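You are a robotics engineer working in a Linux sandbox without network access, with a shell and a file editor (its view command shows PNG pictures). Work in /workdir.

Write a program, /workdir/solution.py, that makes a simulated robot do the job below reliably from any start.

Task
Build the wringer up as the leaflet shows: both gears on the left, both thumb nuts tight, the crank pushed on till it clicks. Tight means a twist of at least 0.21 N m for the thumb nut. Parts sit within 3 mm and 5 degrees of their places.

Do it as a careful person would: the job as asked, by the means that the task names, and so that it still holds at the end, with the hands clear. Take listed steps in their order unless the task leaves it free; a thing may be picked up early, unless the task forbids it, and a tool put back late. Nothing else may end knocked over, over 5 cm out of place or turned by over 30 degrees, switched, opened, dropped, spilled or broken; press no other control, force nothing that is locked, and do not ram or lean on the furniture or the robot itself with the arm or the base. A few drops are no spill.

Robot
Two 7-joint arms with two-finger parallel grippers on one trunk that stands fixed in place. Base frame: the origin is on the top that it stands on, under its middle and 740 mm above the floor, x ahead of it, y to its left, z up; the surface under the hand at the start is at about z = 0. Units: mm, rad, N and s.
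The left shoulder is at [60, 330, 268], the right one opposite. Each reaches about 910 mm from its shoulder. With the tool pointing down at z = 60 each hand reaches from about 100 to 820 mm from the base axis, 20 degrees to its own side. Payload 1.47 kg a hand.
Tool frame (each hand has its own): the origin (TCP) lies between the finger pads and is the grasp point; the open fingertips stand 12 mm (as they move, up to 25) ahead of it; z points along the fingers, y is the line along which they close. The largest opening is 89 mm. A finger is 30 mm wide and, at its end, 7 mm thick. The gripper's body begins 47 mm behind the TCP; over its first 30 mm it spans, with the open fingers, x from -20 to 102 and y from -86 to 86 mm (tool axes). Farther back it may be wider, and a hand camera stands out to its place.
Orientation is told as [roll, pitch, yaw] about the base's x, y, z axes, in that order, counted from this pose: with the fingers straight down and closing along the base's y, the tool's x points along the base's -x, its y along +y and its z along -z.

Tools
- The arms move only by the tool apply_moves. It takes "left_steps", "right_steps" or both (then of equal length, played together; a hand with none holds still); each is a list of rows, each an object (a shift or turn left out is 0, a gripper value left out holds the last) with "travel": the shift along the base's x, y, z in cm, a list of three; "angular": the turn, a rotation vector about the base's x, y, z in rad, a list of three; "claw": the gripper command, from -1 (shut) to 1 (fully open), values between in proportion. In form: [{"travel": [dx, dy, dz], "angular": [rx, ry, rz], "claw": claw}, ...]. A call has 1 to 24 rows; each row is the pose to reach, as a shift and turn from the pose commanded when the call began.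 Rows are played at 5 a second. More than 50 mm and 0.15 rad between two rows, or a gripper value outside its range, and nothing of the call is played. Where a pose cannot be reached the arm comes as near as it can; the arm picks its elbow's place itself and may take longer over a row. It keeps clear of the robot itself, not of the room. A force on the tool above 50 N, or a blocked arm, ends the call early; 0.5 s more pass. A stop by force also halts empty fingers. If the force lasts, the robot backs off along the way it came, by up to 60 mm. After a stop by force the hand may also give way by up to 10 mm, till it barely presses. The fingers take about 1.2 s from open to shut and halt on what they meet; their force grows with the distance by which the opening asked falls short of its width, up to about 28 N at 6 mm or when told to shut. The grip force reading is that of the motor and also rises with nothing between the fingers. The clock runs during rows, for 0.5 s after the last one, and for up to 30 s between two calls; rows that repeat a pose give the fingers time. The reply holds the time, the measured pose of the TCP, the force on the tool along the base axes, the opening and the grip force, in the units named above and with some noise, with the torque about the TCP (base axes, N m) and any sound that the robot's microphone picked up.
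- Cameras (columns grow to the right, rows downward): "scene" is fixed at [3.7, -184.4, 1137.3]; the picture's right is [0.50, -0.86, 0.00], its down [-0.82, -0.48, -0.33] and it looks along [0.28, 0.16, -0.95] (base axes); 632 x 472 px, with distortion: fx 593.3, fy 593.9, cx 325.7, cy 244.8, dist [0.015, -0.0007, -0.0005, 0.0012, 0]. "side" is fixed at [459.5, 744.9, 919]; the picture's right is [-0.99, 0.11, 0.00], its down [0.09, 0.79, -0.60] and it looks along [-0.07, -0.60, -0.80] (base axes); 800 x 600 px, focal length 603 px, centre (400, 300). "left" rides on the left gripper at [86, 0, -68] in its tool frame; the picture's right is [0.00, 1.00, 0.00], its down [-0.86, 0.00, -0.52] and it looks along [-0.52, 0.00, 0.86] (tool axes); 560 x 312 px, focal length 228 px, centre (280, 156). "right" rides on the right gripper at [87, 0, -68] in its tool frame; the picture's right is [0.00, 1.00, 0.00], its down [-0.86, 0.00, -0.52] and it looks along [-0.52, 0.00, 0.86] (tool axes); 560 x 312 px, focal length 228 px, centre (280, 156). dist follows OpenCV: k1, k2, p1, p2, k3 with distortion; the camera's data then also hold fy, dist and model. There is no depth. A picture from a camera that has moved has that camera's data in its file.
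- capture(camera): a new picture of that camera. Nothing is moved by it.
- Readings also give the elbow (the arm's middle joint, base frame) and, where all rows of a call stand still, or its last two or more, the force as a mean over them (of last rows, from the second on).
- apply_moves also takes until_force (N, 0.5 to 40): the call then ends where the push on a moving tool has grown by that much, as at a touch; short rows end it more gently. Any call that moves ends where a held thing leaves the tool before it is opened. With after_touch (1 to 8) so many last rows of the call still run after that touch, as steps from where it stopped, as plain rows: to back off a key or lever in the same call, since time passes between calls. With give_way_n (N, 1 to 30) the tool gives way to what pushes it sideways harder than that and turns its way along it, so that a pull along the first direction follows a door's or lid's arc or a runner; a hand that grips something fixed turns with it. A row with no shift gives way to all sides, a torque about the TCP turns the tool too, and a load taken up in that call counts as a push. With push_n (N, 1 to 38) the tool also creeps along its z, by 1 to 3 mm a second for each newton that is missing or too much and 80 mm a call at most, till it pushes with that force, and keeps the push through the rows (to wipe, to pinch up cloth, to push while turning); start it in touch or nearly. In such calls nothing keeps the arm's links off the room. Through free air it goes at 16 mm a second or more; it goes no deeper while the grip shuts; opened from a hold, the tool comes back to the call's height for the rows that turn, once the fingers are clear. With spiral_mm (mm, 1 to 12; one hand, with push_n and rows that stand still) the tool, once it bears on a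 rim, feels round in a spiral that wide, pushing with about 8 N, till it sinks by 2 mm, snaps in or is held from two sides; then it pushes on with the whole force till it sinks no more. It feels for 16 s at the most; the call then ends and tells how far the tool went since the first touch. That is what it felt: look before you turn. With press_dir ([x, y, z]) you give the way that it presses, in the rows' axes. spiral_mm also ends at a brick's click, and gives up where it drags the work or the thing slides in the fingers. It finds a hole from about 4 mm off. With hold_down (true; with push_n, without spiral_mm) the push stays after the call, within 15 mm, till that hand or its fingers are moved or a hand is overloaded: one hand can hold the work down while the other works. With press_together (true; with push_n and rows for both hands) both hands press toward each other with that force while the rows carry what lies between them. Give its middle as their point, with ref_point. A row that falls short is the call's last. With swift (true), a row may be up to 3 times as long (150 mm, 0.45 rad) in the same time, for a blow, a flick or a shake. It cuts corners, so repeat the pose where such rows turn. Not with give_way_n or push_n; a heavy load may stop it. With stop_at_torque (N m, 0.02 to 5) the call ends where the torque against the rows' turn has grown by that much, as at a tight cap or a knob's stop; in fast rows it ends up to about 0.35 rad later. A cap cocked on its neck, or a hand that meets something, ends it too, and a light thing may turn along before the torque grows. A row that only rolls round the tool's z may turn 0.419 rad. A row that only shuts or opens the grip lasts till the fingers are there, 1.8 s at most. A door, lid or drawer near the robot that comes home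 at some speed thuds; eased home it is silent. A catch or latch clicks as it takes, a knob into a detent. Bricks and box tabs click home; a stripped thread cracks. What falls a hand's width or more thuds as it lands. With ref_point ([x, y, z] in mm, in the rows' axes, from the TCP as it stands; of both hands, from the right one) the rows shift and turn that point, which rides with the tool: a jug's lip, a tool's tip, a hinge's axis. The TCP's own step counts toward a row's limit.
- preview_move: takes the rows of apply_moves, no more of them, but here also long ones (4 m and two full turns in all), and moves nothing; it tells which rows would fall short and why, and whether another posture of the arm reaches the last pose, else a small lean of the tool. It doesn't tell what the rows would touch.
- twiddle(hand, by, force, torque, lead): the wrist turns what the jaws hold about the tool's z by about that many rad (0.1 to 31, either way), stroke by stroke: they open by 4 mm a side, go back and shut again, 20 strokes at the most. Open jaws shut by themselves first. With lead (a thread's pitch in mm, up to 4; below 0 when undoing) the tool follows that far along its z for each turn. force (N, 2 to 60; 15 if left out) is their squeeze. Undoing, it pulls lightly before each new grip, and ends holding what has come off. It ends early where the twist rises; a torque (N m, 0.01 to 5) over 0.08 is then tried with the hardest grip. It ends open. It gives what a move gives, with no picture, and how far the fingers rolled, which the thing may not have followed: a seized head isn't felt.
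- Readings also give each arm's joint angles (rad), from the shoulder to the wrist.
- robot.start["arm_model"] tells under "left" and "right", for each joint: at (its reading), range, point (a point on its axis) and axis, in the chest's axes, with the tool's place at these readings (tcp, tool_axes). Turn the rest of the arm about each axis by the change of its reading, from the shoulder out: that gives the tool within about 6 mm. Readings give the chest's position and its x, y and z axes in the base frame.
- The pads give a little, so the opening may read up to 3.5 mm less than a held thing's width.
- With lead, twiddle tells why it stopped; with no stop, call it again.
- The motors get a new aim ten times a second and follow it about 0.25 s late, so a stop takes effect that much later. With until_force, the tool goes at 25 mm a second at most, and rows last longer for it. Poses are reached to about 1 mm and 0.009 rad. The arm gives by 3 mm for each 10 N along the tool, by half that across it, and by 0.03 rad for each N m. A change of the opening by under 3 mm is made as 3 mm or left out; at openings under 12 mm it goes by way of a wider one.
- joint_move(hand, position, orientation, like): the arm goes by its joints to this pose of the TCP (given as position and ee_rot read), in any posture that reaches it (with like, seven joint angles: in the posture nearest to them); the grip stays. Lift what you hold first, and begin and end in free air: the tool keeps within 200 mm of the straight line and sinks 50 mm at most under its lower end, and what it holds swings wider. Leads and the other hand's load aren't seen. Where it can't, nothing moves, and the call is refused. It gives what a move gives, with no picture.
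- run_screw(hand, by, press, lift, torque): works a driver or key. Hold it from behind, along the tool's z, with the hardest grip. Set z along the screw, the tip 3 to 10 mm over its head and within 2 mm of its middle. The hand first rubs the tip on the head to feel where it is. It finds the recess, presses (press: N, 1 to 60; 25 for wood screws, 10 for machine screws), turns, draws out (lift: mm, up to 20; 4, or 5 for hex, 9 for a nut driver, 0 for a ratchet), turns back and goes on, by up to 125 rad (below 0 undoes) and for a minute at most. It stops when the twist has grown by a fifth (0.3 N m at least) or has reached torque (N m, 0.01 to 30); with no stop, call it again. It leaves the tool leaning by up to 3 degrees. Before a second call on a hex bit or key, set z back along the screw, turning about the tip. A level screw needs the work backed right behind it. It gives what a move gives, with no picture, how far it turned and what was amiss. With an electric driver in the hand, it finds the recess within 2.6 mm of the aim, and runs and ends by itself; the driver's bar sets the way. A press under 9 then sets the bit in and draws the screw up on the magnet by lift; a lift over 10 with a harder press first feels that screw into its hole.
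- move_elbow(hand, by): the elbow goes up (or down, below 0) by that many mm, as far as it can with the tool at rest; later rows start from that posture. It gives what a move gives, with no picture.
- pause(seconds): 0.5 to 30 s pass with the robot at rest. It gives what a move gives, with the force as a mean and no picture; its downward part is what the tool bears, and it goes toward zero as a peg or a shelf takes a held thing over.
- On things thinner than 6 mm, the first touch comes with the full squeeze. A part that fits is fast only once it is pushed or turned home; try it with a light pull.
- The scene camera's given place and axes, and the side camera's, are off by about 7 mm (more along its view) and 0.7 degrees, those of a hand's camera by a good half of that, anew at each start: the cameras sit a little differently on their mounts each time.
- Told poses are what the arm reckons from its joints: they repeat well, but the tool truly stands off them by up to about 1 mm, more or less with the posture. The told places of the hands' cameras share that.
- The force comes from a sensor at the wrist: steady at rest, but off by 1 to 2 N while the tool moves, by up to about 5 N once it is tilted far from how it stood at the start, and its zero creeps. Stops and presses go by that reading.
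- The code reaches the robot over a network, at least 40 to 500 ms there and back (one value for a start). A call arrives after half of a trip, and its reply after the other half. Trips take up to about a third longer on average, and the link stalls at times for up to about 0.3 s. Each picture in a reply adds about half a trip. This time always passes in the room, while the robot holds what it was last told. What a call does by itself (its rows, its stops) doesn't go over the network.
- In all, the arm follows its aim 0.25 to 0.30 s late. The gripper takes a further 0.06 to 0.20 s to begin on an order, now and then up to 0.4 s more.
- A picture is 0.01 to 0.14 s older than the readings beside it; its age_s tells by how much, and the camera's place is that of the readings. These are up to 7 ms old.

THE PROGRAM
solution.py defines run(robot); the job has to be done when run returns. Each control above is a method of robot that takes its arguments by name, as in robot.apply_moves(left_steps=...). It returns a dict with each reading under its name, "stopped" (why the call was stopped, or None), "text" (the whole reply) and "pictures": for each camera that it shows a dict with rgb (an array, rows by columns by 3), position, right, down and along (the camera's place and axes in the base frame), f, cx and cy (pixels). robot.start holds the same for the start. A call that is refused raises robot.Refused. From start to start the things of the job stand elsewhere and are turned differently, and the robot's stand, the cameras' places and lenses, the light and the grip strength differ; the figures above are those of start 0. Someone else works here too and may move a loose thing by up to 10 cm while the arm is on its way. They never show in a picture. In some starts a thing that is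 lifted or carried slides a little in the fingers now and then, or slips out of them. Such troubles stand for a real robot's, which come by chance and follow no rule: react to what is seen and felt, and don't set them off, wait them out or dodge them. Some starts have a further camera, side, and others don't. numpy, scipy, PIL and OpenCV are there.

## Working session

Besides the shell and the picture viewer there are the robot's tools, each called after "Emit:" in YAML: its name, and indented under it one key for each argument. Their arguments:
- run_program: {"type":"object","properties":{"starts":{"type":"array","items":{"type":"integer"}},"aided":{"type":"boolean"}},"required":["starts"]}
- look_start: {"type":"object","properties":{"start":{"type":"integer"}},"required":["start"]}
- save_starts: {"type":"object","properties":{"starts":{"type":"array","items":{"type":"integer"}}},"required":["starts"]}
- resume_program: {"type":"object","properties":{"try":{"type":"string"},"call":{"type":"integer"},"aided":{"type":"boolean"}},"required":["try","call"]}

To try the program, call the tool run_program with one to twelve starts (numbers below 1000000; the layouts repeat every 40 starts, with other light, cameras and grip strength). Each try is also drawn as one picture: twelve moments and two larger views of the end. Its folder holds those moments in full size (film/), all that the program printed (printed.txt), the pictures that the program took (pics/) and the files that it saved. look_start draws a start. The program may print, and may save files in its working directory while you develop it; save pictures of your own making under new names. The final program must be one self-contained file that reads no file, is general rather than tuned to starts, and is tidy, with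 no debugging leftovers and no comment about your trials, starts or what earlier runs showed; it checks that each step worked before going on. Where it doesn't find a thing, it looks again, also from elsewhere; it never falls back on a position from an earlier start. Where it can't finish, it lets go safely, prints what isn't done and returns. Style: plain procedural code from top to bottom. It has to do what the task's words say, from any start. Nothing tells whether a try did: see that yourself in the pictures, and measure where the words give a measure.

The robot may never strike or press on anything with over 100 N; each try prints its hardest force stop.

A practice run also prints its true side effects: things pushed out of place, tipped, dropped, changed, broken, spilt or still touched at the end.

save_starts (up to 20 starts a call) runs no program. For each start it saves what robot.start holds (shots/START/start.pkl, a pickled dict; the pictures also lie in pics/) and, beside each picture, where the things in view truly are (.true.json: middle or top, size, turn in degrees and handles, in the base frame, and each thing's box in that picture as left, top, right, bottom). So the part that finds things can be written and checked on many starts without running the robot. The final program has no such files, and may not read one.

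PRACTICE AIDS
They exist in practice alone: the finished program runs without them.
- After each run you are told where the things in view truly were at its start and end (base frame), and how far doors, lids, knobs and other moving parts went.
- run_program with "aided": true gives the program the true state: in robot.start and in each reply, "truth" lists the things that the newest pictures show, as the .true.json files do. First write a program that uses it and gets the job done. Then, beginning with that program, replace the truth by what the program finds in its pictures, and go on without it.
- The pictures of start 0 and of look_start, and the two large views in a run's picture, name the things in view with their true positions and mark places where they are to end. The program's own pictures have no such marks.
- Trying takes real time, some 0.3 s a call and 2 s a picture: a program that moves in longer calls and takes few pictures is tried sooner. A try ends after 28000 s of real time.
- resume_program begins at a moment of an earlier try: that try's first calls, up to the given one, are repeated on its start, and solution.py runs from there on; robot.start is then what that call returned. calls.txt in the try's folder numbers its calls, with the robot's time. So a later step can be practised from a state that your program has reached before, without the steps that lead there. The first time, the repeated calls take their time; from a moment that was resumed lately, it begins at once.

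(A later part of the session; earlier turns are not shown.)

```bash
cd /workdir; cat src/30_arm.py src/35_move.py
```

```text
# ---------------------------------------------------------------- the arms and the room that they need

# Link, place from the shoulder with all joints at zero, and radius; the left arm is the mirror image.
ARM_BALLS = np.array([
    (0, 0, 0, -290, 68), (0, 0, 0, -230, 47), (0, 0, 0, -190, 47), (0, 0, 0, -150, 47), (1, 0, 0, -100, 47),
    (1, 0, 5, -50, 51), (1, 0, 10, 0, 56), (2, 0, 68, 0, 57), (2, 0, 66, 55, 56), (2, 0, 55, 110, 55),
    (2, 0, 15, 155, 50), (2, 0, 0, 190, 48), (3, 5, 0, 225, 48), (3, 45, 10, 280, 55), (4, 52, -50, 293, 48),
    (4, 35, -52, 345, 46), (4, 0, -45, 395, 45), (4, -25, -5, 430, 47), (4, -25, 0, 465, 43),
    (5, -25, -20, 510, 32), (5, -25, -48, 550, 27), (5, -25, -48, 590, 28), (5, -25, -35, 635, 42),
    (6, -25, 20, 635, 45), (6, -65, 0, 632, 43), (6, -101, 0, 635, 45), (6, -101, 0, 675, 43),
    (6, -101, 0, 710, 41)])
ARM_LINKS = ARM_BALLS[:, 0]
MAST = solid([rod(2, 0, 0, 60, 0, 160, DARK), box(-90, 35, -45, 45, 150, 260, DARK)]
             + [rod(2, -25 - 0.25 * (z - 204), 0, 35, z - 40, z + 40, DARK) for z in range(280, 720, 80)]
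             + [box(-250, 120, -260, 260, 760, 1200, DARK)])
CLUTTER = Record(shape=solid([box(-200, 1200, -1500, 1500, -50, 45, DARK)]), pose=np.eye(4))
# Balls on a gripper, in tool axes, that the robot keeps off the axes of its bases and of its mast.
GUARDS = np.array([(0, 20, -5, 101), (0, -20, -5, 101), (0, 64, -87, 80), (0, -64, -87, 80), (94, 0, -80, 84),
                   (-28, 0, -86, 99)])
PARKED = np.array([1.3, -0.15, -1.9, 1.5, 0, 1.9, 0.7])
TRANSIT_GAP = 20
ARM_GAP = 25
WRIST_ROLL = 2.3


def model_arm(start, hand):
    model, chest = start["arm_model"][hand], np.array(start["chest position"])
    axes, points = unit(model["axis"]), np.array(model["point"]) + chest
    twists = np.zeros((7, 4, 4))
    twists[:, :3, :3] = [np.cross(np.eye(3), axis) for axis in axes]
    twists[:, :3, 3] = np.cross(points, axes)
    arm = Record(axes=axes, points=points, twists=twists, at=np.array(model["at"]), shoulder=points[1],
                 limits=np.array(model["range"]).T, tool=pose(model["tcp"] + chest, squared_up(model["tool_axes"])))
    arm.limits[:, 4] = -WRIST_ROLL, WRIST_ROLL
    places = ARM_BALLS[:, 1:4] * [1, -np.sign(arm.shoulder[1]), 1] + arm.shoulder
    upright = link_poses(arm, np.zeros((1, 7)))[0]
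    arm.balls = np.array([[*carry(invert(upright[link]), place), 1] for link, place in zip(ARM_LINKS, places)])
    return arm


def link_poses(arm, joints):
    angles = (joints - arm.at)[:, :, None, None]
    steps = np.eye(4) + np.sin(angles) * arm.twists + (1 - np.cos(angles)) * (arm.twists @ arm.twists)
    links = np.tile(np.eye(4), (len(joints), 8, 1, 1))
    for index in range(7):
        links[:, index + 1] = links[:, index] @ steps[:, index]
    return links


def tool_poses(arm, joints):
    return link_poses(arm, joints)[:, 7] @ arm.tool


def jacobians(arm, joints):
    links = link_poses(arm, joints)
    tools = links[:, 7] @ arm.tool
    axes = (links[:, :7, :3, :3] @ arm.axes[:, :, None])[..., 0]
    points = (links[:, :7, :3, :3] @ arm.points[:, :, None])[..., 0] + links[:, :7, :3, 3]
    return tools, np.concatenate([np.cross(axes, tools[:, None, :3, 3] - points) / 300, axes], 2)


def solve(arm, target, joints, rounds, wrap=False):
    """Moves each row of joints the shortest way to the tool pose; also tells which got there in good shape."""
    for _ in range(rounds):
        tools, columns = jacobians(arm, joints)
        error = np.hstack([(target[:3, 3] - tools[:, :3, 3]) / 300,
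                           Rotation.from_matrix(target[:3, :3] @ tools[:, :3, :3].transpose(0, 2, 1)).as_rotvec()])
        square = columns.transpose(0, 2, 1) @ columns
        there = np.abs(error).max(1) < 1e-3
        if there.all():
            break
        step = (columns @ np.linalg.solve(square + 1e-3 * np.eye(6), error[..., None]))[..., 0]
        joints = joints + step * np.minimum(1, 0.5 / np.maximum(np.abs(step).max(1, keepdims=True), 1e-9))
        if wrap:
            joints[:, ::2] = (joints[:, ::2] + np.pi) % (2 * np.pi) - np.pi
            joints[:, 1::2] = np.clip(joints[:, 1::2], *arm.limits[:, 1::2])
    inside = ((joints > arm.limits[0] + 0.07) & (joints < arm.limits[1] - 0.07)).all(1)
    return joints, there & inside & (np.linalg.eigvalsh(square)[:, 0] > 0.1 ** 2)


def joints_of(hand):
    return np.array(world.reading[hand + "_joint angles"])


def tool_of(hand):
    angles = Rotation.from_euler("xyz", world.reading[hand + "_ee_rot"])
    return pose(world.reading[hand + "_position"], angles.as_matrix() @ FINGERS_DOWN)


def opening_of(hand):
    return float(np.clip(world.reading[hand + "_gripper_width"], 0, WIDE_OPEN))


def hand_balls(width, load=None):
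    """The balls of a gripper and of the part in it, in tool axes."""
    rows = balls(gripper(round(width)))
    if load is None:
        return rows
    held = balls(load.shape)
    return np.vstack([rows, np.column_stack([carry(load.grip, held[:, :3]), held[:, 3]])])


def placed_balls(hand, joints, rows):
    """The centres of an arm's balls, followed by those of its hand, for each row of joints; and their radii."""
    arm = world.arms[hand]
    links = link_poses(arm, joints)
    tools = links[:, 7] @ arm.tool
    own = (links[:, ARM_LINKS] @ arm.balls[:, :, None])[..., :3, 0]
    carried = rows[:, :3] @ tools[:, :3, :3].transpose(0, 2, 1) + tools[:, None, :3, 3]
    return np.concatenate([own, carried], 1), np.concatenate([ARM_BALLS[:, 4], rows[:, 3]])


def obstacles(without=None):
    loose = [part for part in world.parts if part is not without and part.sure and part.hand is None]
    return world.fixtures + loose


def room(points, radii, things, gap=0.0):
    """How far each ball stays from the table and, beyond the gap, from the things."""
    flat, size = points.reshape(-1, 3), np.broadcast_to(radii, points.shape[:-1]).reshape(-1)
    free, size = flat[:, 2] - size, size + gap
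    for thing in things:
        local = carry(invert(thing.pose), flat)
        near = np.maximum(thing.shape.low - local, local - thing.shape.high).max(1) - size < 20
        if near.any():
            free[near] = np.minimum(free[near], distance(thing.shape, local[near]) - size[near])
    return free.reshape(points.shape[:-1])


def between(points, radii, others, other_radii):
    """The least gap between two sets of balls, for each row."""
    square = ((points ** 2).sum(-1)[..., None] + (others ** 2).sum(-1)[..., None, :]
              - 2 * points @ others.swapaxes(-1, -2))
    return (np.sqrt(np.maximum(square, 0)) - radii[:, None] - other_radii).min((-1, -2))


def hand_margins(rows):
    """The fingers may come very near to things; the rest of the hand keeps a little more."""
    return np.where((rows[:, 2] > -55) & (rows[:, 3] < 10), 0.4, 3.5)


def hand_fits(tools, rows, things, gap):
    points = np.array([carry(tool, rows[:, :3]) for tool in tools])
    return room(points, rows[:, 3] + hand_margins(rows), things, gap).min() >= 0


def claimed(hand, joints, rows):
    """The balls that the other arm has to stay out of; it may come nearest to the fixed base."""
    rows = coarse(rows)
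    points, radii = placed_balls(hand, joints, rows)
    gaps = np.concatenate([np.minimum(4 + 10 * ARM_LINKS, ARM_GAP), np.full(len(rows), ARM_GAP - 6)])
    return points.reshape(-1, 3), np.tile(radii + gaps, len(joints))


def other_arm(hand):
    other = OTHER[hand]
    return claimed(other, joints_of(other)[None], hand_balls(opening_of(other), world.load[other]))


def own_gap(points, radii):
    """How far the links of an arm stay from each other, for each row of placed balls."""
    links = np.pad(ARM_LINKS, (0, len(radii) - len(ARM_LINKS)), constant_values=7)
    pairs = (links >= 5, links <= 2), (links == 4, links <= 1), (links == 7, (links == 3) | (links == 4))
    return np.min([between(points[:, far], radii[far], points[:, near], radii[near]) for far, near in pairs], 0)


def from_columns(points):
    """The level distance of points from the nearest of the arms' bases and the mast."""
    axes = [(0, 0)] + [arm.shoulder[:2] for arm in world.arms.values()]
    return np.linalg.norm(points[..., None, :2] - axes, axis=-1).min(-1)


def column_gap(tools):
    points = GUARDS[:, :3] @ tools[:, :3, :3].transpose(0, 2, 1) + tools[:, None, :3, 3]
    beyond = points[..., 2] - np.clip(points[..., 2], 71, 277)
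    return (np.hypot(from_columns(points), beyond) - GUARDS[:, 3]).min(1)


def slack(hand, joints, rows, things, gap, company=None):
    """How much room is left beyond what is needed, for each row of joints."""
    points, radii = placed_balls(hand, joints, rows)
    margins = np.concatenate([np.full(len(ARM_LINKS), 14), hand_margins(rows)])
    moving = slice(np.count_nonzero(ARM_LINKS < 2), None)
    return np.min([room(points[:, moving], (radii + margins)[moving], things, gap).min(1),
                   own_gap(points, radii) - 6 - gap / 2,
                   column_gap(tool_poses(world.arms[hand], joints)) + 10 - gap,
                   between(points, radii, *(company or world.parking[OTHER[hand]].balls)) - gap / 4], 0)


def posture(hand, path, rows, things, gap, company=None, spare=0.0):
    """The most comfortable joints that take the tool along the poses of path, or None.

    spare is the turn in rad that the last joint has to have left to either side.
    """
    arm = world.arms[hand]
    wrist = path[-1][:3, 3] - 247 * path[-1][:3, 2] - arm.shoulder
    off_columns = column_gap(np.array(path)).min()
    if np.linalg.norm(wrist) > 725 or off_columns < -10 or not hand_fits(path, rows, things, gap):
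        return None
    heading = np.arctan2(wrist[1], wrist[0]) * arm.axes[0, 2]
    seeds = np.array([(heading - 0.5 * swivel, -0.2, swivel, 1.9, roll, bend, spin)
                      for swivel in (0, 0.5, -0.5, 1.3, -1.3) for spin in (-2.1, 0, 2.1)
                      for roll, bend in ((0, 1.5), (1.6, 1.2), (-1.6, 1.2), (0, -0.8))])
    joints, good = solve(arm, path[-1], seeds, 25, wrap=True)
    track = [joints[good & (np.abs(joints[:, 6]) < arm.limits[1, 6] - spare)]]
    for target in path[-2::-1]:
        if len(track[0]):
            joints, good = solve(arm, target, track[0], 8)
            good &= np.abs(joints - track[0]).max(1) < 0.9
            track = [step[good] for step in [joints] + track]
    track = np.stack(track, 1)
    cost = 0.5 * max(14 - off_columns, 0)
    for miss in world.misses:
        if miss.hand == hand and (np.abs(miss.path[-1] - path[-1]) < [0.2, 0.2, 0.2, 12]).all():
            track, cost = track[np.abs(track[:, 0] - miss.track[0]).max(1) > 0.25], cost + 4
    cost += (np.abs(track[:, -1]) @ [0.1, 0, 0.6, 0, 0.4, 0, 0.1]
             + 3 * np.maximum(0.35 - np.minimum(track - arm.limits[0], arm.limits[1] - track).min(1), 0).sum(1))
    cost += 0.15 * np.maximum(25 - own_gap(*placed_balls(hand, track[:, -1], rows)), 0) + 2 * (track[:, -1, 3] > 2.75)
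    for index in np.argsort(cost)[:20]:
        if slack(hand, track[index], rows, things, gap, company).min() >= 0:
            return Record(hand=hand, path=path, track=track[index], cost=cost[index], rows=rows)
    return None


def stride(changes):
    return np.linalg.norm(changes * [1, 1, 1, 1, 0.7, 0.7, 0.4], axis=-1)


def steady(tools, leash):
    """Which poses keep a load about upright and within a leash of the way between the first two."""
    places, tilts = tools[:, :3, 3], np.arccos(np.clip(-tools[:, 2, 2], -1, 1))
    offsets = (places - places[0])[:, :2]
    along = np.clip(offsets @ offsets[1] / (offsets[1] @ offsets[1] + 1), 0, 1)
    astray = np.maximum(np.linalg.norm(offsets - along[:, None] * offsets[1], axis=1), places[:, 2] - places[:2, 2].max())
    return (tilts < tilts[:2].max() + 0.4) & (astray < leash)


def route(hand, goal, longest, leash):
    """Postures from here to the goal with clear, straight joint moves between them, or None.

    longest limits the stride of the first move.
    """
    arm, start = world.arms[hand], joints_of(hand)
    rows, company = hand_balls(opening_of(hand), world.load[hand]), other_arm(hand)
    things = obstacles() + world.unknown + [CLUTTER]
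    nodes = [start, goal]
    for end, height in itertools.product((start, goal), (70, 180, 300)):
        nodes.append(solve(arm, shift(z=height) @ tool_poses(arm, end[None])[0], end[None], 10)[0][0])
    shares = world.dice.uniform(-0.1, 1.1, (300, 7))
    scatter = world.dice.normal(size=(300, 7)) * np.linspace(0.1, 0.9, 300)[:, None]
    nodes = np.clip(np.vstack([nodes, start + shares * (goal - start) + scatter]),
                    arm.limits[0] + 0.03, arm.limits[1] - 0.03)
    if world.load[hand]:
        nodes = nodes[steady(tool_poses(arm, nodes), leash)]
    free = np.concatenate([slack(hand, nodes[first:first + 30], rows, things, TRANSIT_GAP, company)
                           for first in range(0, len(nodes), 30)])
    keep = np.flatnonzero((free >= 0) | (np.arange(len(nodes)) < 2))[:70]
    nodes, free = nodes[keep], np.minimum(free[keep], 0)
    lengths = stride(nodes[:, None] - nodes) + 0.5
    lengths[0, stride(nodes - start) > longest] = np.inf

    @functools.cache
    def clear(first, second):
        sweep = np.abs(nodes[second] - nodes[first]) @ [600, 600, 500, 500, 300, 300, 130]
        share = np.linspace(0, 1, int(sweep / 25) + 3)
        joints = nodes[first] + share[:, None] * (nodes[second] - nodes[first])
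        places = tool_poses(arm, joints)[:, :3, 3]
        if (np.linalg.norm(places - places[0] - share[:, None] * (places[-1] - places[0]), axis=1).max() > 170
                or places[:, 2].min() < min(places[0, 2], places[-1, 2]) - 35):
            return False
        covered = np.linalg.norm(places[:, None] - places[[0, -1]], axis=2)
        allowed = np.minimum((free[[first, second]] - 2 + 0.15 * covered).min(1), 0)
        return all((slack(hand, joints[part::4], rows, things, TRANSIT_GAP, company) >= allowed[part::4]).all()
                   for part in range(min(4, len(joints))))

    for _ in range(500):
        before = shortest_path(lengths, indices=0, return_predecessors=True)[1]
        if before[1] < 0:
            return None
        chain = [1]
        while chain[0]:
            chain.insert(0, before[chain[0]])
        closed = next((leg for leg in itertools.pairwise(chain) if not clear(*sorted(leg))), None)
        if closed is None:
            return nodes[chain[1:]]
        lengths[closed] = lengths[closed[::-1]] = np.inf
    return None


# ---------------------------------------------------------------- moving

def act(control, **arguments):
    """Calls a control of the robot, and notices when a carried part is gone."""
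    try:
        world.reading = getattr(world.robot, control)(**arguments)
    except world.robot.Refused as reason:
        raise Refusal(str(reason)) from reason
    world.sounds += "".join(line for line in world.reading["text"].split("\n") if line.startswith("heard"))
    if control in ("joint_move", "twiddle") or world.reading["stopped"]:
        world.commanded = {hand: tool_of(hand) for hand in HANDS}
    for hand, part in world.load.items():
        gone = "left the tool" in (world.reading["stopped"] or "") and opening_of(hand) < 2
        if part is not None and (gone or opening_of(hand) < part.width - 6):
            let_go(part, sure=False)
            raise Setback(f"the {part.kind.name} left the {hand} hand")
    return world.reading


def let_go(part, sure):
    """Enters in the map that a part is no longer held."""
    world.load[part.hand] = None
    part.pose, part.hand, part.sure = tool_of(part.hand) @ part.grip, None, sure


def glide(hand, target, step=25.0, guard=None, **options):
    """Moves the tool in a straight line; tells whether it arrived without a stop."""
    if guard:
        options["until_force"] = guard
    while True:
        start = world.commanded[hand]
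        travel, spin = difference(start, target)
        count = int(max(np.linalg.norm(travel) / step, np.linalg.norm(spin) / 0.08)) + 1
        shares = np.arange(1, min(count, 24) + 1) / count
        rows = [{"travel": (travel * share / 10).tolist(), "angular": (spin * share).tolist()} for share in shares]
        expected = blend(start, target, shares[-1])
        stopped = act("apply_moves", **{hand + "_steps": rows}, **options)["stopped"]
        arrived = not stopped and apart(tool_of(hand), expected) < 6
        world.commanded[hand] = blend(expected, tool_of(hand), 0.3 if arrived else 1)
        if not arrived or count <= 24:
            return arrived


def set_opening(hand, width):
    claw = float(np.clip(2 * width / WIDE_OPEN - 1, -1, 1))
    act("apply_moves", **{hand + "_steps": [{"claw": claw}] * 2})


def go(plan):
    """Brings a hand by its joints to the start of a planned track, with the other arm out of the way."""
    hand, longest, refusals = plan.hand, np.inf, 0
    if between(*placed_balls(hand, plan.track, plan.rows), *other_arm(hand)).min() < 0:
        park(OTHER[hand])
    for attempt in range(9):
        if np.abs(joints_of(hand) - plan.track[0]).max() < 0.02:
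            return
        if refusals > 1 and plan is not world.parking[hand]:
            break
        stops = route(hand, plan.track[0], longest, 110 + 40 * attempt)
        if stops is None:
            if attempt == 1 and plan is not world.parking[hand] and not world.way_out[OTHER[hand]]:
                park(OTHER[hand])
            continue
        for joints, tool in zip(stops, tool_poses(world.arms[hand], stops)):
            angles = Rotation.from_matrix(tool[:3, :3] @ FINGERS_DOWN).as_euler("xyz")
            try:
                reply = act("joint_move", hand=hand, position=tool[:3, 3].tolist(), orientation=angles.tolist(),
                            like=joints.tolist())
            except Refusal:
                longest = max(0.6 * stride(joints - joints_of(hand)), 0.45)
                refusals += np.allclose(joints, plan.track[0])
                break
            longest = np.inf
            if reply["stopped"]:
                raise Setback(f"the {hand} arm was stopped on its way: {reply['stopped']}")
        else:
            return
    world.misses.append(plan)
    raise Setback(f"no clear way for the {hand} arm")


def park(hand):
    go(world.parking[hand])


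def plan_parking(hand):
    track, rows = PARKED[None], hand_balls(WIDE_OPEN)
    return Record(hand=hand, path=tool_poses(world.arms[hand], track), track=track, rows=rows,
                  balls=claimed(hand, track, rows))


def camera_pose(target, reach, heading, dip, roll=0):
    """A camera that looks at the target from a distance, along a heading and so many degrees downward."""
    level = pose(rotation=np.column_stack([-Y, -Z, X]))
    return pose(target) @ turn(Z, heading) @ turn(Y, dip) @ level @ turn(Z, roll) @ shift(z=-reach)


def aim(hand, camera, company=None):
    """A plan that puts a hand's camera at this pose, or None."""
    tool = camera @ invert(world.lenses[hand] @ world.mounts[hand])
    return posture(hand, [tool], hand_balls(WIDE_OPEN), obstacles() + world.unknown + [CLUTTER], TRANSIT_GAP, company)


def aims(hand, target, stances, company=None):
    """The plans that look at a target from all round, for pairs of distance and dip."""
    cameras = [camera_pose(target, reach, heading, dip, roll)
               for (reach, dip), heading, roll in itertools.product(stances, range(0, 360, 45), (0, 180))]
    return list(filter(None, (aim(hand, camera, company) for camera in cameras)))


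def effort(plan):
    return plan.cost + 0.15 * np.abs(plan.track[0] - joints_of(plan.hand)).max()


def go_to_any(plans):
    """Opens the hand at the first of these plans that can be reached; gives that hand in a list, or none."""
    for plan in plans[:4]:
        with contextlib.suppress(Setback):
            go(plan)
            if opening_of(plan.hand) < WIDE_OPEN - 4:
                set_opening(plan.hand, WIDE_OPEN)
            return [plan.hand]
    return []


def view_from(plans):
    return snap(*go_to_any(plans))


def wake_up(robot):
    start = robot.start
    world.robot, world.reading, world.dice = robot, start, np.random.default_rng(0)
    world.arms = {hand: model_arm(start, hand) for hand in HANDS}
    world.mounts, world.load = {hand: np.eye(4) for hand in HANDS}, dict.fromkeys(HANDS)
    world.lenses = {hand: invert(tool_of(hand)) @ told_camera(start["pictures"][hand]) for hand in HANDS}
    world.optics = {hand: {"focal": picture["f"], "centre": np.array([picture["cx"], picture["cy"]]) - 0.5,
                           "size": np.array(picture["rgb"].shape[1::-1])}
                    for hand, picture in start["pictures"].items()}
    world.parts, world.racks, world.unknown, world.fixtures = [], [], [], [Record(shape=MAST, pose=np.eye(4))]
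    world.way_out, world.misses, world.sounds = dict.fromkeys(HANDS), [], ""
    world.commanded = {hand: tool_of(hand) for hand in HANDS}
    world.parking = {hand: plan_parking(hand) for hand in HANDS}
```

```bash
cd /workdir; cat src/40_see.py
```

```text
# ---------------------------------------------------------------- pictures

# Hue and its leeway in degrees, and the saturation from which a colour counts, against the table's grey.
COLOURS = {GREEN: (135, 36, 0.22), BRASS: (36, 16, 0.36), BLUE: (222, 24, 0.34), RED: (5, 11, 0.45),
           ORANGE: (19, 8, 0.5), TAN: (31, 9, 0.36), CREAM: (44, 22, 0.12)}
OPPONENTS = np.array([[0.25, 0.25, 0.25], [1.2, -1.2, 0], [0.5, 0.5, -1]], np.float32).T


def told_camera(picture):
    return pose(picture["position"], squared_up([picture["right"], picture["down"], picture["along"]]))


def outlook(hand, *moves):
    """Where a hand's camera is and what of the robot stands before it, now or after moves of hands to joints."""
    stance = {side: joints_of(side) for side in HANDS}
    tools, widths = {side: tool_of(side) for side in HANDS}, {side: opening_of(side) for side in HANDS}
    for side, joints in moves:
        stance[side], tools[side] = joints, tool_poses(world.arms[side], joints[None])[0]
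        widths[side] = widths[side] if world.load[side] else WIDE_OPEN
    arms = [placed_balls(side, stance[side][None], np.zeros((0, 4))) for side in HANDS]
    return Record(hand=hand, tool=tools[hand], camera=tools[hand] @ world.lenses[hand] @ world.mounts[hand],
                  **world.optics[hand],
                  screens=[Record(shape=gripper(round(widths[side]), side != hand), pose=tools[side])
                           for side in HANDS],
                  balls=np.vstack([np.column_stack([points[0], radii]) for points, radii in arms]))


def make_view(hand, picture):
    """The outlook with its picture, whose colours are set against the table's grey."""
    rgb = cv2.GaussianBlur(picture["rgb"].astype(np.float32), (0, 0), 0.7) + 2
    level = rgb.mean(2)
    grey = (np.abs(np.log(rgb / level[..., None])).max(2) < 0.16) & (level > 60) & (rgb.max(2) < 245)
    if grey.sum() > 500:
        rgb = rgb / np.median(rgb[grey & (level >= np.median(level[grey]))], 0)
    else:
        rgb = rgb / np.percentile(level, 80)
    view = outlook(hand)
    view.told = told_camera(picture)
    view.camera = view.told @ world.mounts[hand]
    view.hsv, view.opponent, view.likeness = cv2.cvtColor(np.float32(rgb), cv2.COLOR_RGB2HSV), rgb @ OPPONENTS, {}
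    view.glare = np.clip(level / 25 - 7.9, 0, 1) * np.clip(view.hsv[..., 2] * 8 - 9, 0, 1)
    return view


def snap(*hands):
    act("pause", seconds=0.5)
    return [make_view(hand, world.robot.capture(camera=hand)["pictures"][hand]) for hand in hands]


def likeness(view, tint):
    """From 0 to 1, how well each pixel suits a tint."""
    if tint not in view.likeness:
        hue, saturation, value = view.hsv.transpose(2, 0, 1)
        if tint in COLOURS:
            wanted, leeway, least = COLOURS[tint]
            off = ((hue - wanted + 180) % 360 - 180) / leeway
            suits = np.exp(-off ** 4) * np.clip(saturation / least * 1.4 - 0.8, 0, 1) * np.clip(value * 14 - 0.8, 0, 1)
        else:
            suits = np.clip(value * 5 - 0.8, 0, 1)
        if tint in (BRASS, RED, TAN, CREAM):
            suits = np.maximum(suits, view.glare)
        if tint in (STEEL, CREAM, WHITE):
            suits = suits * np.clip(5 - saturation * 10, 0, 1)
        view.likeness[tint] = (np.clip(2 - value * 3, 0, 1) if tint == DARK else suits).astype(np.float32)
    return view.likeness[tint]


def project(view, points):
    local = carry(invert(view.camera), points)
    depth = np.maximum(local[..., 2], 1e-3)
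    return local[..., :2] / depth[..., None] * view.focal + view.centre, depth


def on_level(view, pixels, height):
    """Where the rays through these pixels come down to a height."""
    rays = np.column_stack([(pixels - view.centre) / view.focal, np.ones(len(pixels))]) @ view.camera[:3, :3].T
    eye = view.camera[:3, 3]
    return eye + rays * ((eye[2] - height) / np.maximum(-rays[:, 2], 1e-3))[:, None]


def sample(image, pixels):
    return map_coordinates(image, [pixels[..., 1], pixels[..., 0]], order=1, mode="nearest")


def in_sight(view, points, things, rim=4):
    """Which points lie in the picture with neither the robot nor one of the things before them."""
    pixels, depth = project(view, points)
    seen = (depth > 25) & (pixels > rim).all(1) & (pixels < view.size - 1 - rim).all(1)
    eye = view.camera[:3, 3]
    for grow, group in ((0.8, view.screens), (-0.2, things)):
        for thing in group:
            back = invert(thing.pose)
            seen[seen] = ~blocked(thing.shape, carry(back, eye), carry(back, points[seen]), grow)
    rays, centres = points[seen] - eye, view.balls[:, :3] - eye
    length = np.linalg.norm(rays, axis=1, keepdims=True)
    along = np.clip(rays @ centres.T / length, 0, length)
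    seen[seen] = ((centres ** 2).sum(1) - along * (2 * rays @ centres.T / length - along)
                  > (view.balls[:, 3] + 4) ** 2).all(1)
    return seen


# ---------------------------------------------------------------- fitting solids to edges

def visible_edges(view, thing, others, spacing=2.5):
    """Points along the edges of a thing that the view shows, with their normals in the picture."""
    shape, eye = thing.shape, carry(invert(thing.pose), view.camera[:3, 3])
    rows = np.vstack([creases(shape), limbs(shape, eye)])
    pixel = np.linalg.norm(rows[:, :3] - eye, axis=1) / view.focal
    rows = rows[np.diff(np.floor(np.cumsum(np.minimum(EDGE_STEP / pixel / spacing, 1))), prepend=0) > 0]
    rows = rows[in_sight(view, carry(thing.pose, rows[:, :3]), [thing, *others])]
    rays = rows[:, :3] - eye
    across = np.cross(unit(rays), rows[:, 3:6])
    weight = np.linalg.norm(across, axis=1)
    across = unit(across * np.sign((across * rows[:, 6:9]).sum(1, keepdims=True)))
    pixel = np.linalg.norm(rays, axis=1, keepdims=True) / view.focal
    contour, near_contour = (~blocked(shape, eye, eye + 3 * (rays + across * step), 0) for step in (0.3, 3 * pixel))
    use = (contour | ~near_contour) & (weight > 0.25)
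    points = carry(thing.pose, rows[use, :3])
    pixels, depth = project(view, points)
    along = unit(project(view, points + 0.1 * rows[use, 3:6] @ thing.pose[:3, :3].T)[0] - pixels)
    normal = along[:, ::-1] * [1, -1]
    outward = project(view, points + 0.1 * across[use] @ thing.pose[:3, :3].T)[0] - pixels
    normal *= np.sign((normal * outward).sum(1, keepdims=True))
    slope = np.column_stack([normal * view.focal, -(normal * (pixels - view.centre)).sum(1)]) / depth[:, None]
    return Record(points=points, pixels=pixels, normal=normal, slope=slope @ view.camera[:3, :3].T,
                  tint=rows[use, 9].astype(int), contour=contour[use],
                  weight=weight[use] * np.where(contour[use], 1, 0.5) * np.clip(EDGE_STEP / pixel[use, 0] / 2, 1, 2))


def edge_profiles(view, edges, reach):
    """For steps along each normal: where exactly an edge peaks there, and how much it looks like the thing's."""
    steps = np.arange(-reach - 2, reach + 2.1, 0.5)
    pixels = edges.pixels[:, None] + steps[:, None] * edges.normal[:, None]
    colour = np.stack([sample(view.opponent[..., channel], pixels) for channel in range(3)], 2)
    suits = np.zeros(pixels.shape[:2])
    for tint in set(edges.tint):
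        suits[edges.tint == tint] = sample(likeness(view, tint), pixels[edges.tint == tint])
    change = np.linalg.norm(colour[:, 4:-2] - colour[:, 2:-4], axis=2)
    before, here, after = change[:, :-2], change[:, 1:-1], change[:, 2:]
    inner, outer = suits[:, :-8], suits[:, 8:]
    lone = (edges.contour & (edges.tint != WHITE) & (edges.tint != STEEL))[:, None]
    strength = here / np.clip(colour[:, 4:-4, 0] + 0.3, 0.5, 1)
    strength = np.clip(strength / 0.08 - 0.2, 0, 1) * (0.7 + 0.3 * np.minimum(strength / 0.25, 1))
    merit = (here >= before) & (here > after)
    merit = merit * strength * np.minimum(1.3 * inner, 1) * (1 - 0.6 * outer * lone)
    return steps[4:-4] + 0.25 * (before - after) / np.minimum(before - 2 * here + after, -1e-6), merit


def twist_rows(edges, pivot):
    """How far each edge point moves in the picture for a shift and a turn in the pivot's axes."""
    axes = pivot[:3, :3]
    return np.hstack([edges.slope @ axes, np.cross(edges.points - pivot[:3, 3], edges.slope) @ axes])


def leeway(mm, degrees):
    return np.concatenate([np.broadcast_to(mm, 3), np.radians(np.broadcast_to(degrees, 3))])


def fit(views, thing, spread, reaches, pivot=None, anchors=(), others=(), view_spread=(0.05, 0.01),
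        mount_spread=(0.01, 0.005)):
    """Moves a thing, the hands and their cameras, each within its spread, till the edges suit the pictures.

    spread holds in the pivot's axes. The anchors stand still and lend their edges; the others only hide.
    A thing in a hand goes with that hand's view. Gives the thing's pose, the share of its outline that
    the pictures bear out, its uncertainty and the corrections of the cameras' mounts.
    """
    pivot = pose(middle(thing)) if pivot is None else pivot
    spreads = np.concatenate([spread] + [leeway(*mount_spread)] * 2 + [leeway(*view_spread)] * len(views))
    change = np.zeros((len(spreads) // 6, 6))
    links = [[(3 + index, view.tool), (1 + HANDS.index(view.hand), view.camera)] for index, view in enumerate(views)]
    own_links = [link[0] for link, view in zip(links, views) if view.hand == getattr(thing, "hand", None)][-1:]
    own_links.append((0, pivot))

    def moved(start, chain):
        for block, about in chain[::-1]:
            start = nudge(about, change[block]) @ invert(about) @ start
        return start

    for reach in reaches:
        now = Record(shape=thing.shape, pose=moved(thing.pose, own_links))
        rows, found, merit, weight, outline = [], [], [], [], []
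        for view, chain in zip(views, links):
            view = Record(**{**vars(view), "camera": moved(view.camera, chain)})
            for subject in (now, *anchors):
                edges = visible_edges(view, subject, [one for one in (now, *anchors, *others) if one is not subject],
                                      2.5 if subject is now else 5)
                block_rows = np.zeros((len(edges.points), *change.shape))
                for sign, (block, about) in [(-1, link) for link in chain] + [(1, link) for link in own_links]:
                    if sign < 0 or subject is now:
                        block_rows[:, block] += sign * twist_rows(edges, about)
                places, merits = edge_profiles(view, edges, reach)
                rows.append(block_rows.reshape(-1, len(spreads)))
                found.append(places)
                merit.append(merits)
                weight.append(edges.weight * np.where(edges.tint == STEEL, 0.4, 1))
                outline.append(edges.contour * np.where(edges.tint == thing.shape.tint[0], 1, 0.5) * (subject is now))
        rows, found, merit, weight, outline = map(np.concatenate, (rows, found, merit, weight, outline))
        step, every = np.zeros(len(spreads)), np.arange(len(rows))
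        for width in reach * np.array([0.6, 0.5, 0.4, 0.3]):
            scores = merit * np.exp(-0.5 * ((found - (rows @ step)[:, None]) / width) ** 2)
            best = scores.argmax(1)
            weighted = rows.T * (weight * scores[every, best] / max(width, 0.8) ** 2)
            information = weighted @ rows + np.diag(spreads ** -2.0)
            step = np.linalg.solve(information, weighted @ found[every, best] - change.ravel() / spreads ** 2)
        change += step.reshape(-1, 6)
    borne = (merit * (np.abs(found - (rows @ step)[:, None]) < 1.2)).max(1, initial=0)
    return Record(pose=moved(thing.pose, own_links), support=np.minimum(borne / 0.5, 1) @ outline / (outline.sum() + 2),
                  seen=outline.sum(), doubt=np.sqrt(np.diag(np.linalg.inv(information))[:6]),
                  mounts={hand: nudge(np.eye(4), change[1 + index]) for index, hand in enumerate(HANDS)})


# ---------------------------------------------------------------- finding things

def rested(kind, down, height=0):
    """The pose of a kind that lies with this direction down, its middle over the origin."""
    axis = np.cross(down, -Z)
    tilt = turn(unit(axis) if axis.any() else Y, np.degrees(np.arccos(np.clip(down @ -Z, -1, 1))))
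    points = carry(tilt, hulls(kind.shape).reshape(-1, 3))
    centre = carry(tilt, (kind.shape.low + kind.shape.high) / 2)
    return shift(-centre[0], -centre[1], height - points[:, 2].min()) @ tilt


def open_ground(view, things, within=950):
    """The pixels that show the table's level with nothing known before it."""
    columns, lines = np.meshgrid(*(np.arange(1.5, size, 4) for size in view.size))
    points = on_level(view, np.column_stack([columns.ravel(), lines.ravel()]), 11)
    free = in_sight(view, points, things, 0) & (np.linalg.norm(points - view.camera[:3, 3], axis=1) < within)
    return cv2.resize(free.reshape(lines.shape).astype(np.float32), tuple(view.size)) > 0.99


def brightness(view, tint):
    """A picture in which things of a tint stand out as bright."""
    if tint in (WHITE, CREAM):
        pale = np.log(view.hsv[..., 2] + 0.15) * 2.5 + likeness(view, CREAM) * 0.3
        return pale - 2 * (1 - likeness(view, WHITE))
    return likeness(view, tint)


def outline_match(view, kind, free, place, lies, slide):
    """Slides each way to lie over the level around a place; gives for each the best score and its pose.

    The score is the share of the outline that lies on a step up to the kind's colour.
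    """
    eye, size = view.camera[:3, 3], np.linalg.norm(kind.shape.high - kind.shape.low)
    cell = max(project(view, place)[1] / view.focal * 0.8, size / 90)
    pieces = hulls(kind.shape)[kind.shape.tint == kind.tint]
    outlines = []
    for lie in lies:
        rays = carry(shift(*place[:2]) @ lie, pieces) - eye
        outlines.append((eye + rays * (place[2] - eye[2]) / np.minimum(rays[..., 2:], -20) - place)[..., :2] / cell)
    half, margin = int(min(np.abs(outlines).max(), 120)) + 2, int(slide / cell) + 1
    grid = np.arange(-half - margin, half + margin + 1) * cell
    pixels = project(view, place + np.stack([*np.meshgrid(grid, grid), np.zeros((len(grid),) * 2)], 2))[0]
    pixels = pixels.astype(np.float32)
    flat = cv2.remap(brightness(view, kind.tint), pixels, None, cv2.INTER_LINEAR, borderMode=cv2.BORDER_REPLICATE)
    known = cv2.remap(free.astype(np.float32), pixels, None, cv2.INTER_LINEAR)
    down, right = np.gradient(cv2.GaussianBlur(flat, (0, 0), 0.8))
    scale = known / np.maximum(np.hypot(down, right), 0.14)
    flux = -np.gradient(down * scale, axis=0) - np.gradient(right * scale, axis=1)
    filled = (np.clip(flat, 0, 1) - 1) * known if kind.tint in COLOURS and kind.tint != CREAM else 0 * flat
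    results = []
    for lie, outline in zip(lies, outlines):
        stencil = np.zeros((2 * half + 1,) * 2, np.uint8)
        for piece in outline:
            cv2.fillConvexPoly(stencil, cv2.convexHull(np.round((piece + half) * 16).astype(np.int32)), 1, shift=4)
        stencil = cv2.GaussianBlur(stencil.astype(np.float32), (0, 0), 0.6)
        length = np.hypot(*np.gradient(stencil)).sum() + 1
        scores = cv2.matchTemplate(flux / length + filled / (stencil.sum() + 1), stencil, cv2.TM_CCORR)
        line, column = np.unravel_index(scores.argmax(), scores.shape)
        results.append((float(scores.max()), shift(*place[:2] + (np.array([column, line]) - margin) * cell) @ lie))
    return results


def detect(view, kind, free, near, lie, angles, slide):
    """The best score and pose of a thing of this kind that lies so near a place."""
    found = shift(*near[:2]) @ lie
    for turns, reach in ((angles, slide), ((-6, -3, 0, 3, 6) if len(angles) > 1 else (0,), 8)):
        place = middle(Record(shape=kind.shape, pose=found))
        lies = [turn(Z, angle) @ shift(*-place[:2]) @ found for angle in turns]
        score, found = max(outline_match(view, kind, free, place, lies, reach), key=lambda one: one[0])
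    return score, found


def search_upright(views, kind, xs, ys):
    """Tries a large thing at each place of a grid, facing the robot, and fits it where its edges step most."""
    rows = creases(kind.shape)
    rows = rows[rows[:, 9] == kind.tint]
    rows = rows[::len(rows) // 90]
    pairs = np.stack([rows[:, :3] - 7 * rows[:, 6:9], rows[:, :3] + 7 * rows[:, 6:9]])
    grid = np.array([(x, y, 0) for x in xs for y in ys], np.float32)
    images = [np.pad(np.where(open_ground(view, [], 1e9), brightness(view, kind.tint), np.nan), 1,
                     constant_values=np.nan) for view in views]
    best = -np.inf, None
    for angle in range(-12, 13, 3):
        lie, total = turn(Z, angle) @ rested(kind, kind.rests[0]), 0
        for view, image in zip(views, images):
            pixels = project(view, carry(lie, pairs)[:, :, None] + grid)[0]
            pixels = np.clip(pixels + 1.5, 0, view.size + 1).astype(int)
            inner, outer = image[pixels[..., 1], pixels[..., 0]]
            total = total + np.nansum(np.clip(inner - outer, -0.5, 0.5), 0)
        best = max(best, (total.max(), pose(grid[total.argmax()]) @ lie), key=lambda one: one[0])
    return fit(views, Record(shape=kind.shape, pose=best[1]), leeway((10, 10, 1), (0.2, 0.2, 3)), (6, 4, 3, 2),
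               mount_spread=(2, 0.3))


def plan_look(target, reach, span, aside_of):
    """Plans for a steep, clear view of the ground within span of the target, well aside of some cameras."""
    ground = target + span * np.array([X, Y, -X, -Y, 0 * X])
    plans = []
    for farther, dip in ((1, 80), (1, 62), (1.3, 80), (1, 48), (1.3, 60), (1.6, 72), (1.5, 42)):
        for plan in aims("left", target, [(reach * farther, dip)]) + aims("right", target, [(reach * farther, dip)]):
            view = outlook(plan.hand, (plan.hand, plan.track[0]))
            view.screens = [view.screens[HANDS.index(plan.hand)]]
            if all(unit(target - camera[:3, 3]) @ view.camera[:3, 2] < 0.86 for camera in aside_of):
                plan.hidden = 1 - in_sight(view, ground, tall_things()).mean()
                plan.cost += 4 * plan.hidden + farther - dip / 40
                plans.append(plan)
        if any(plan.hidden == 0 for plan in plans):
            break
    return sorted(plans, key=effort)
```

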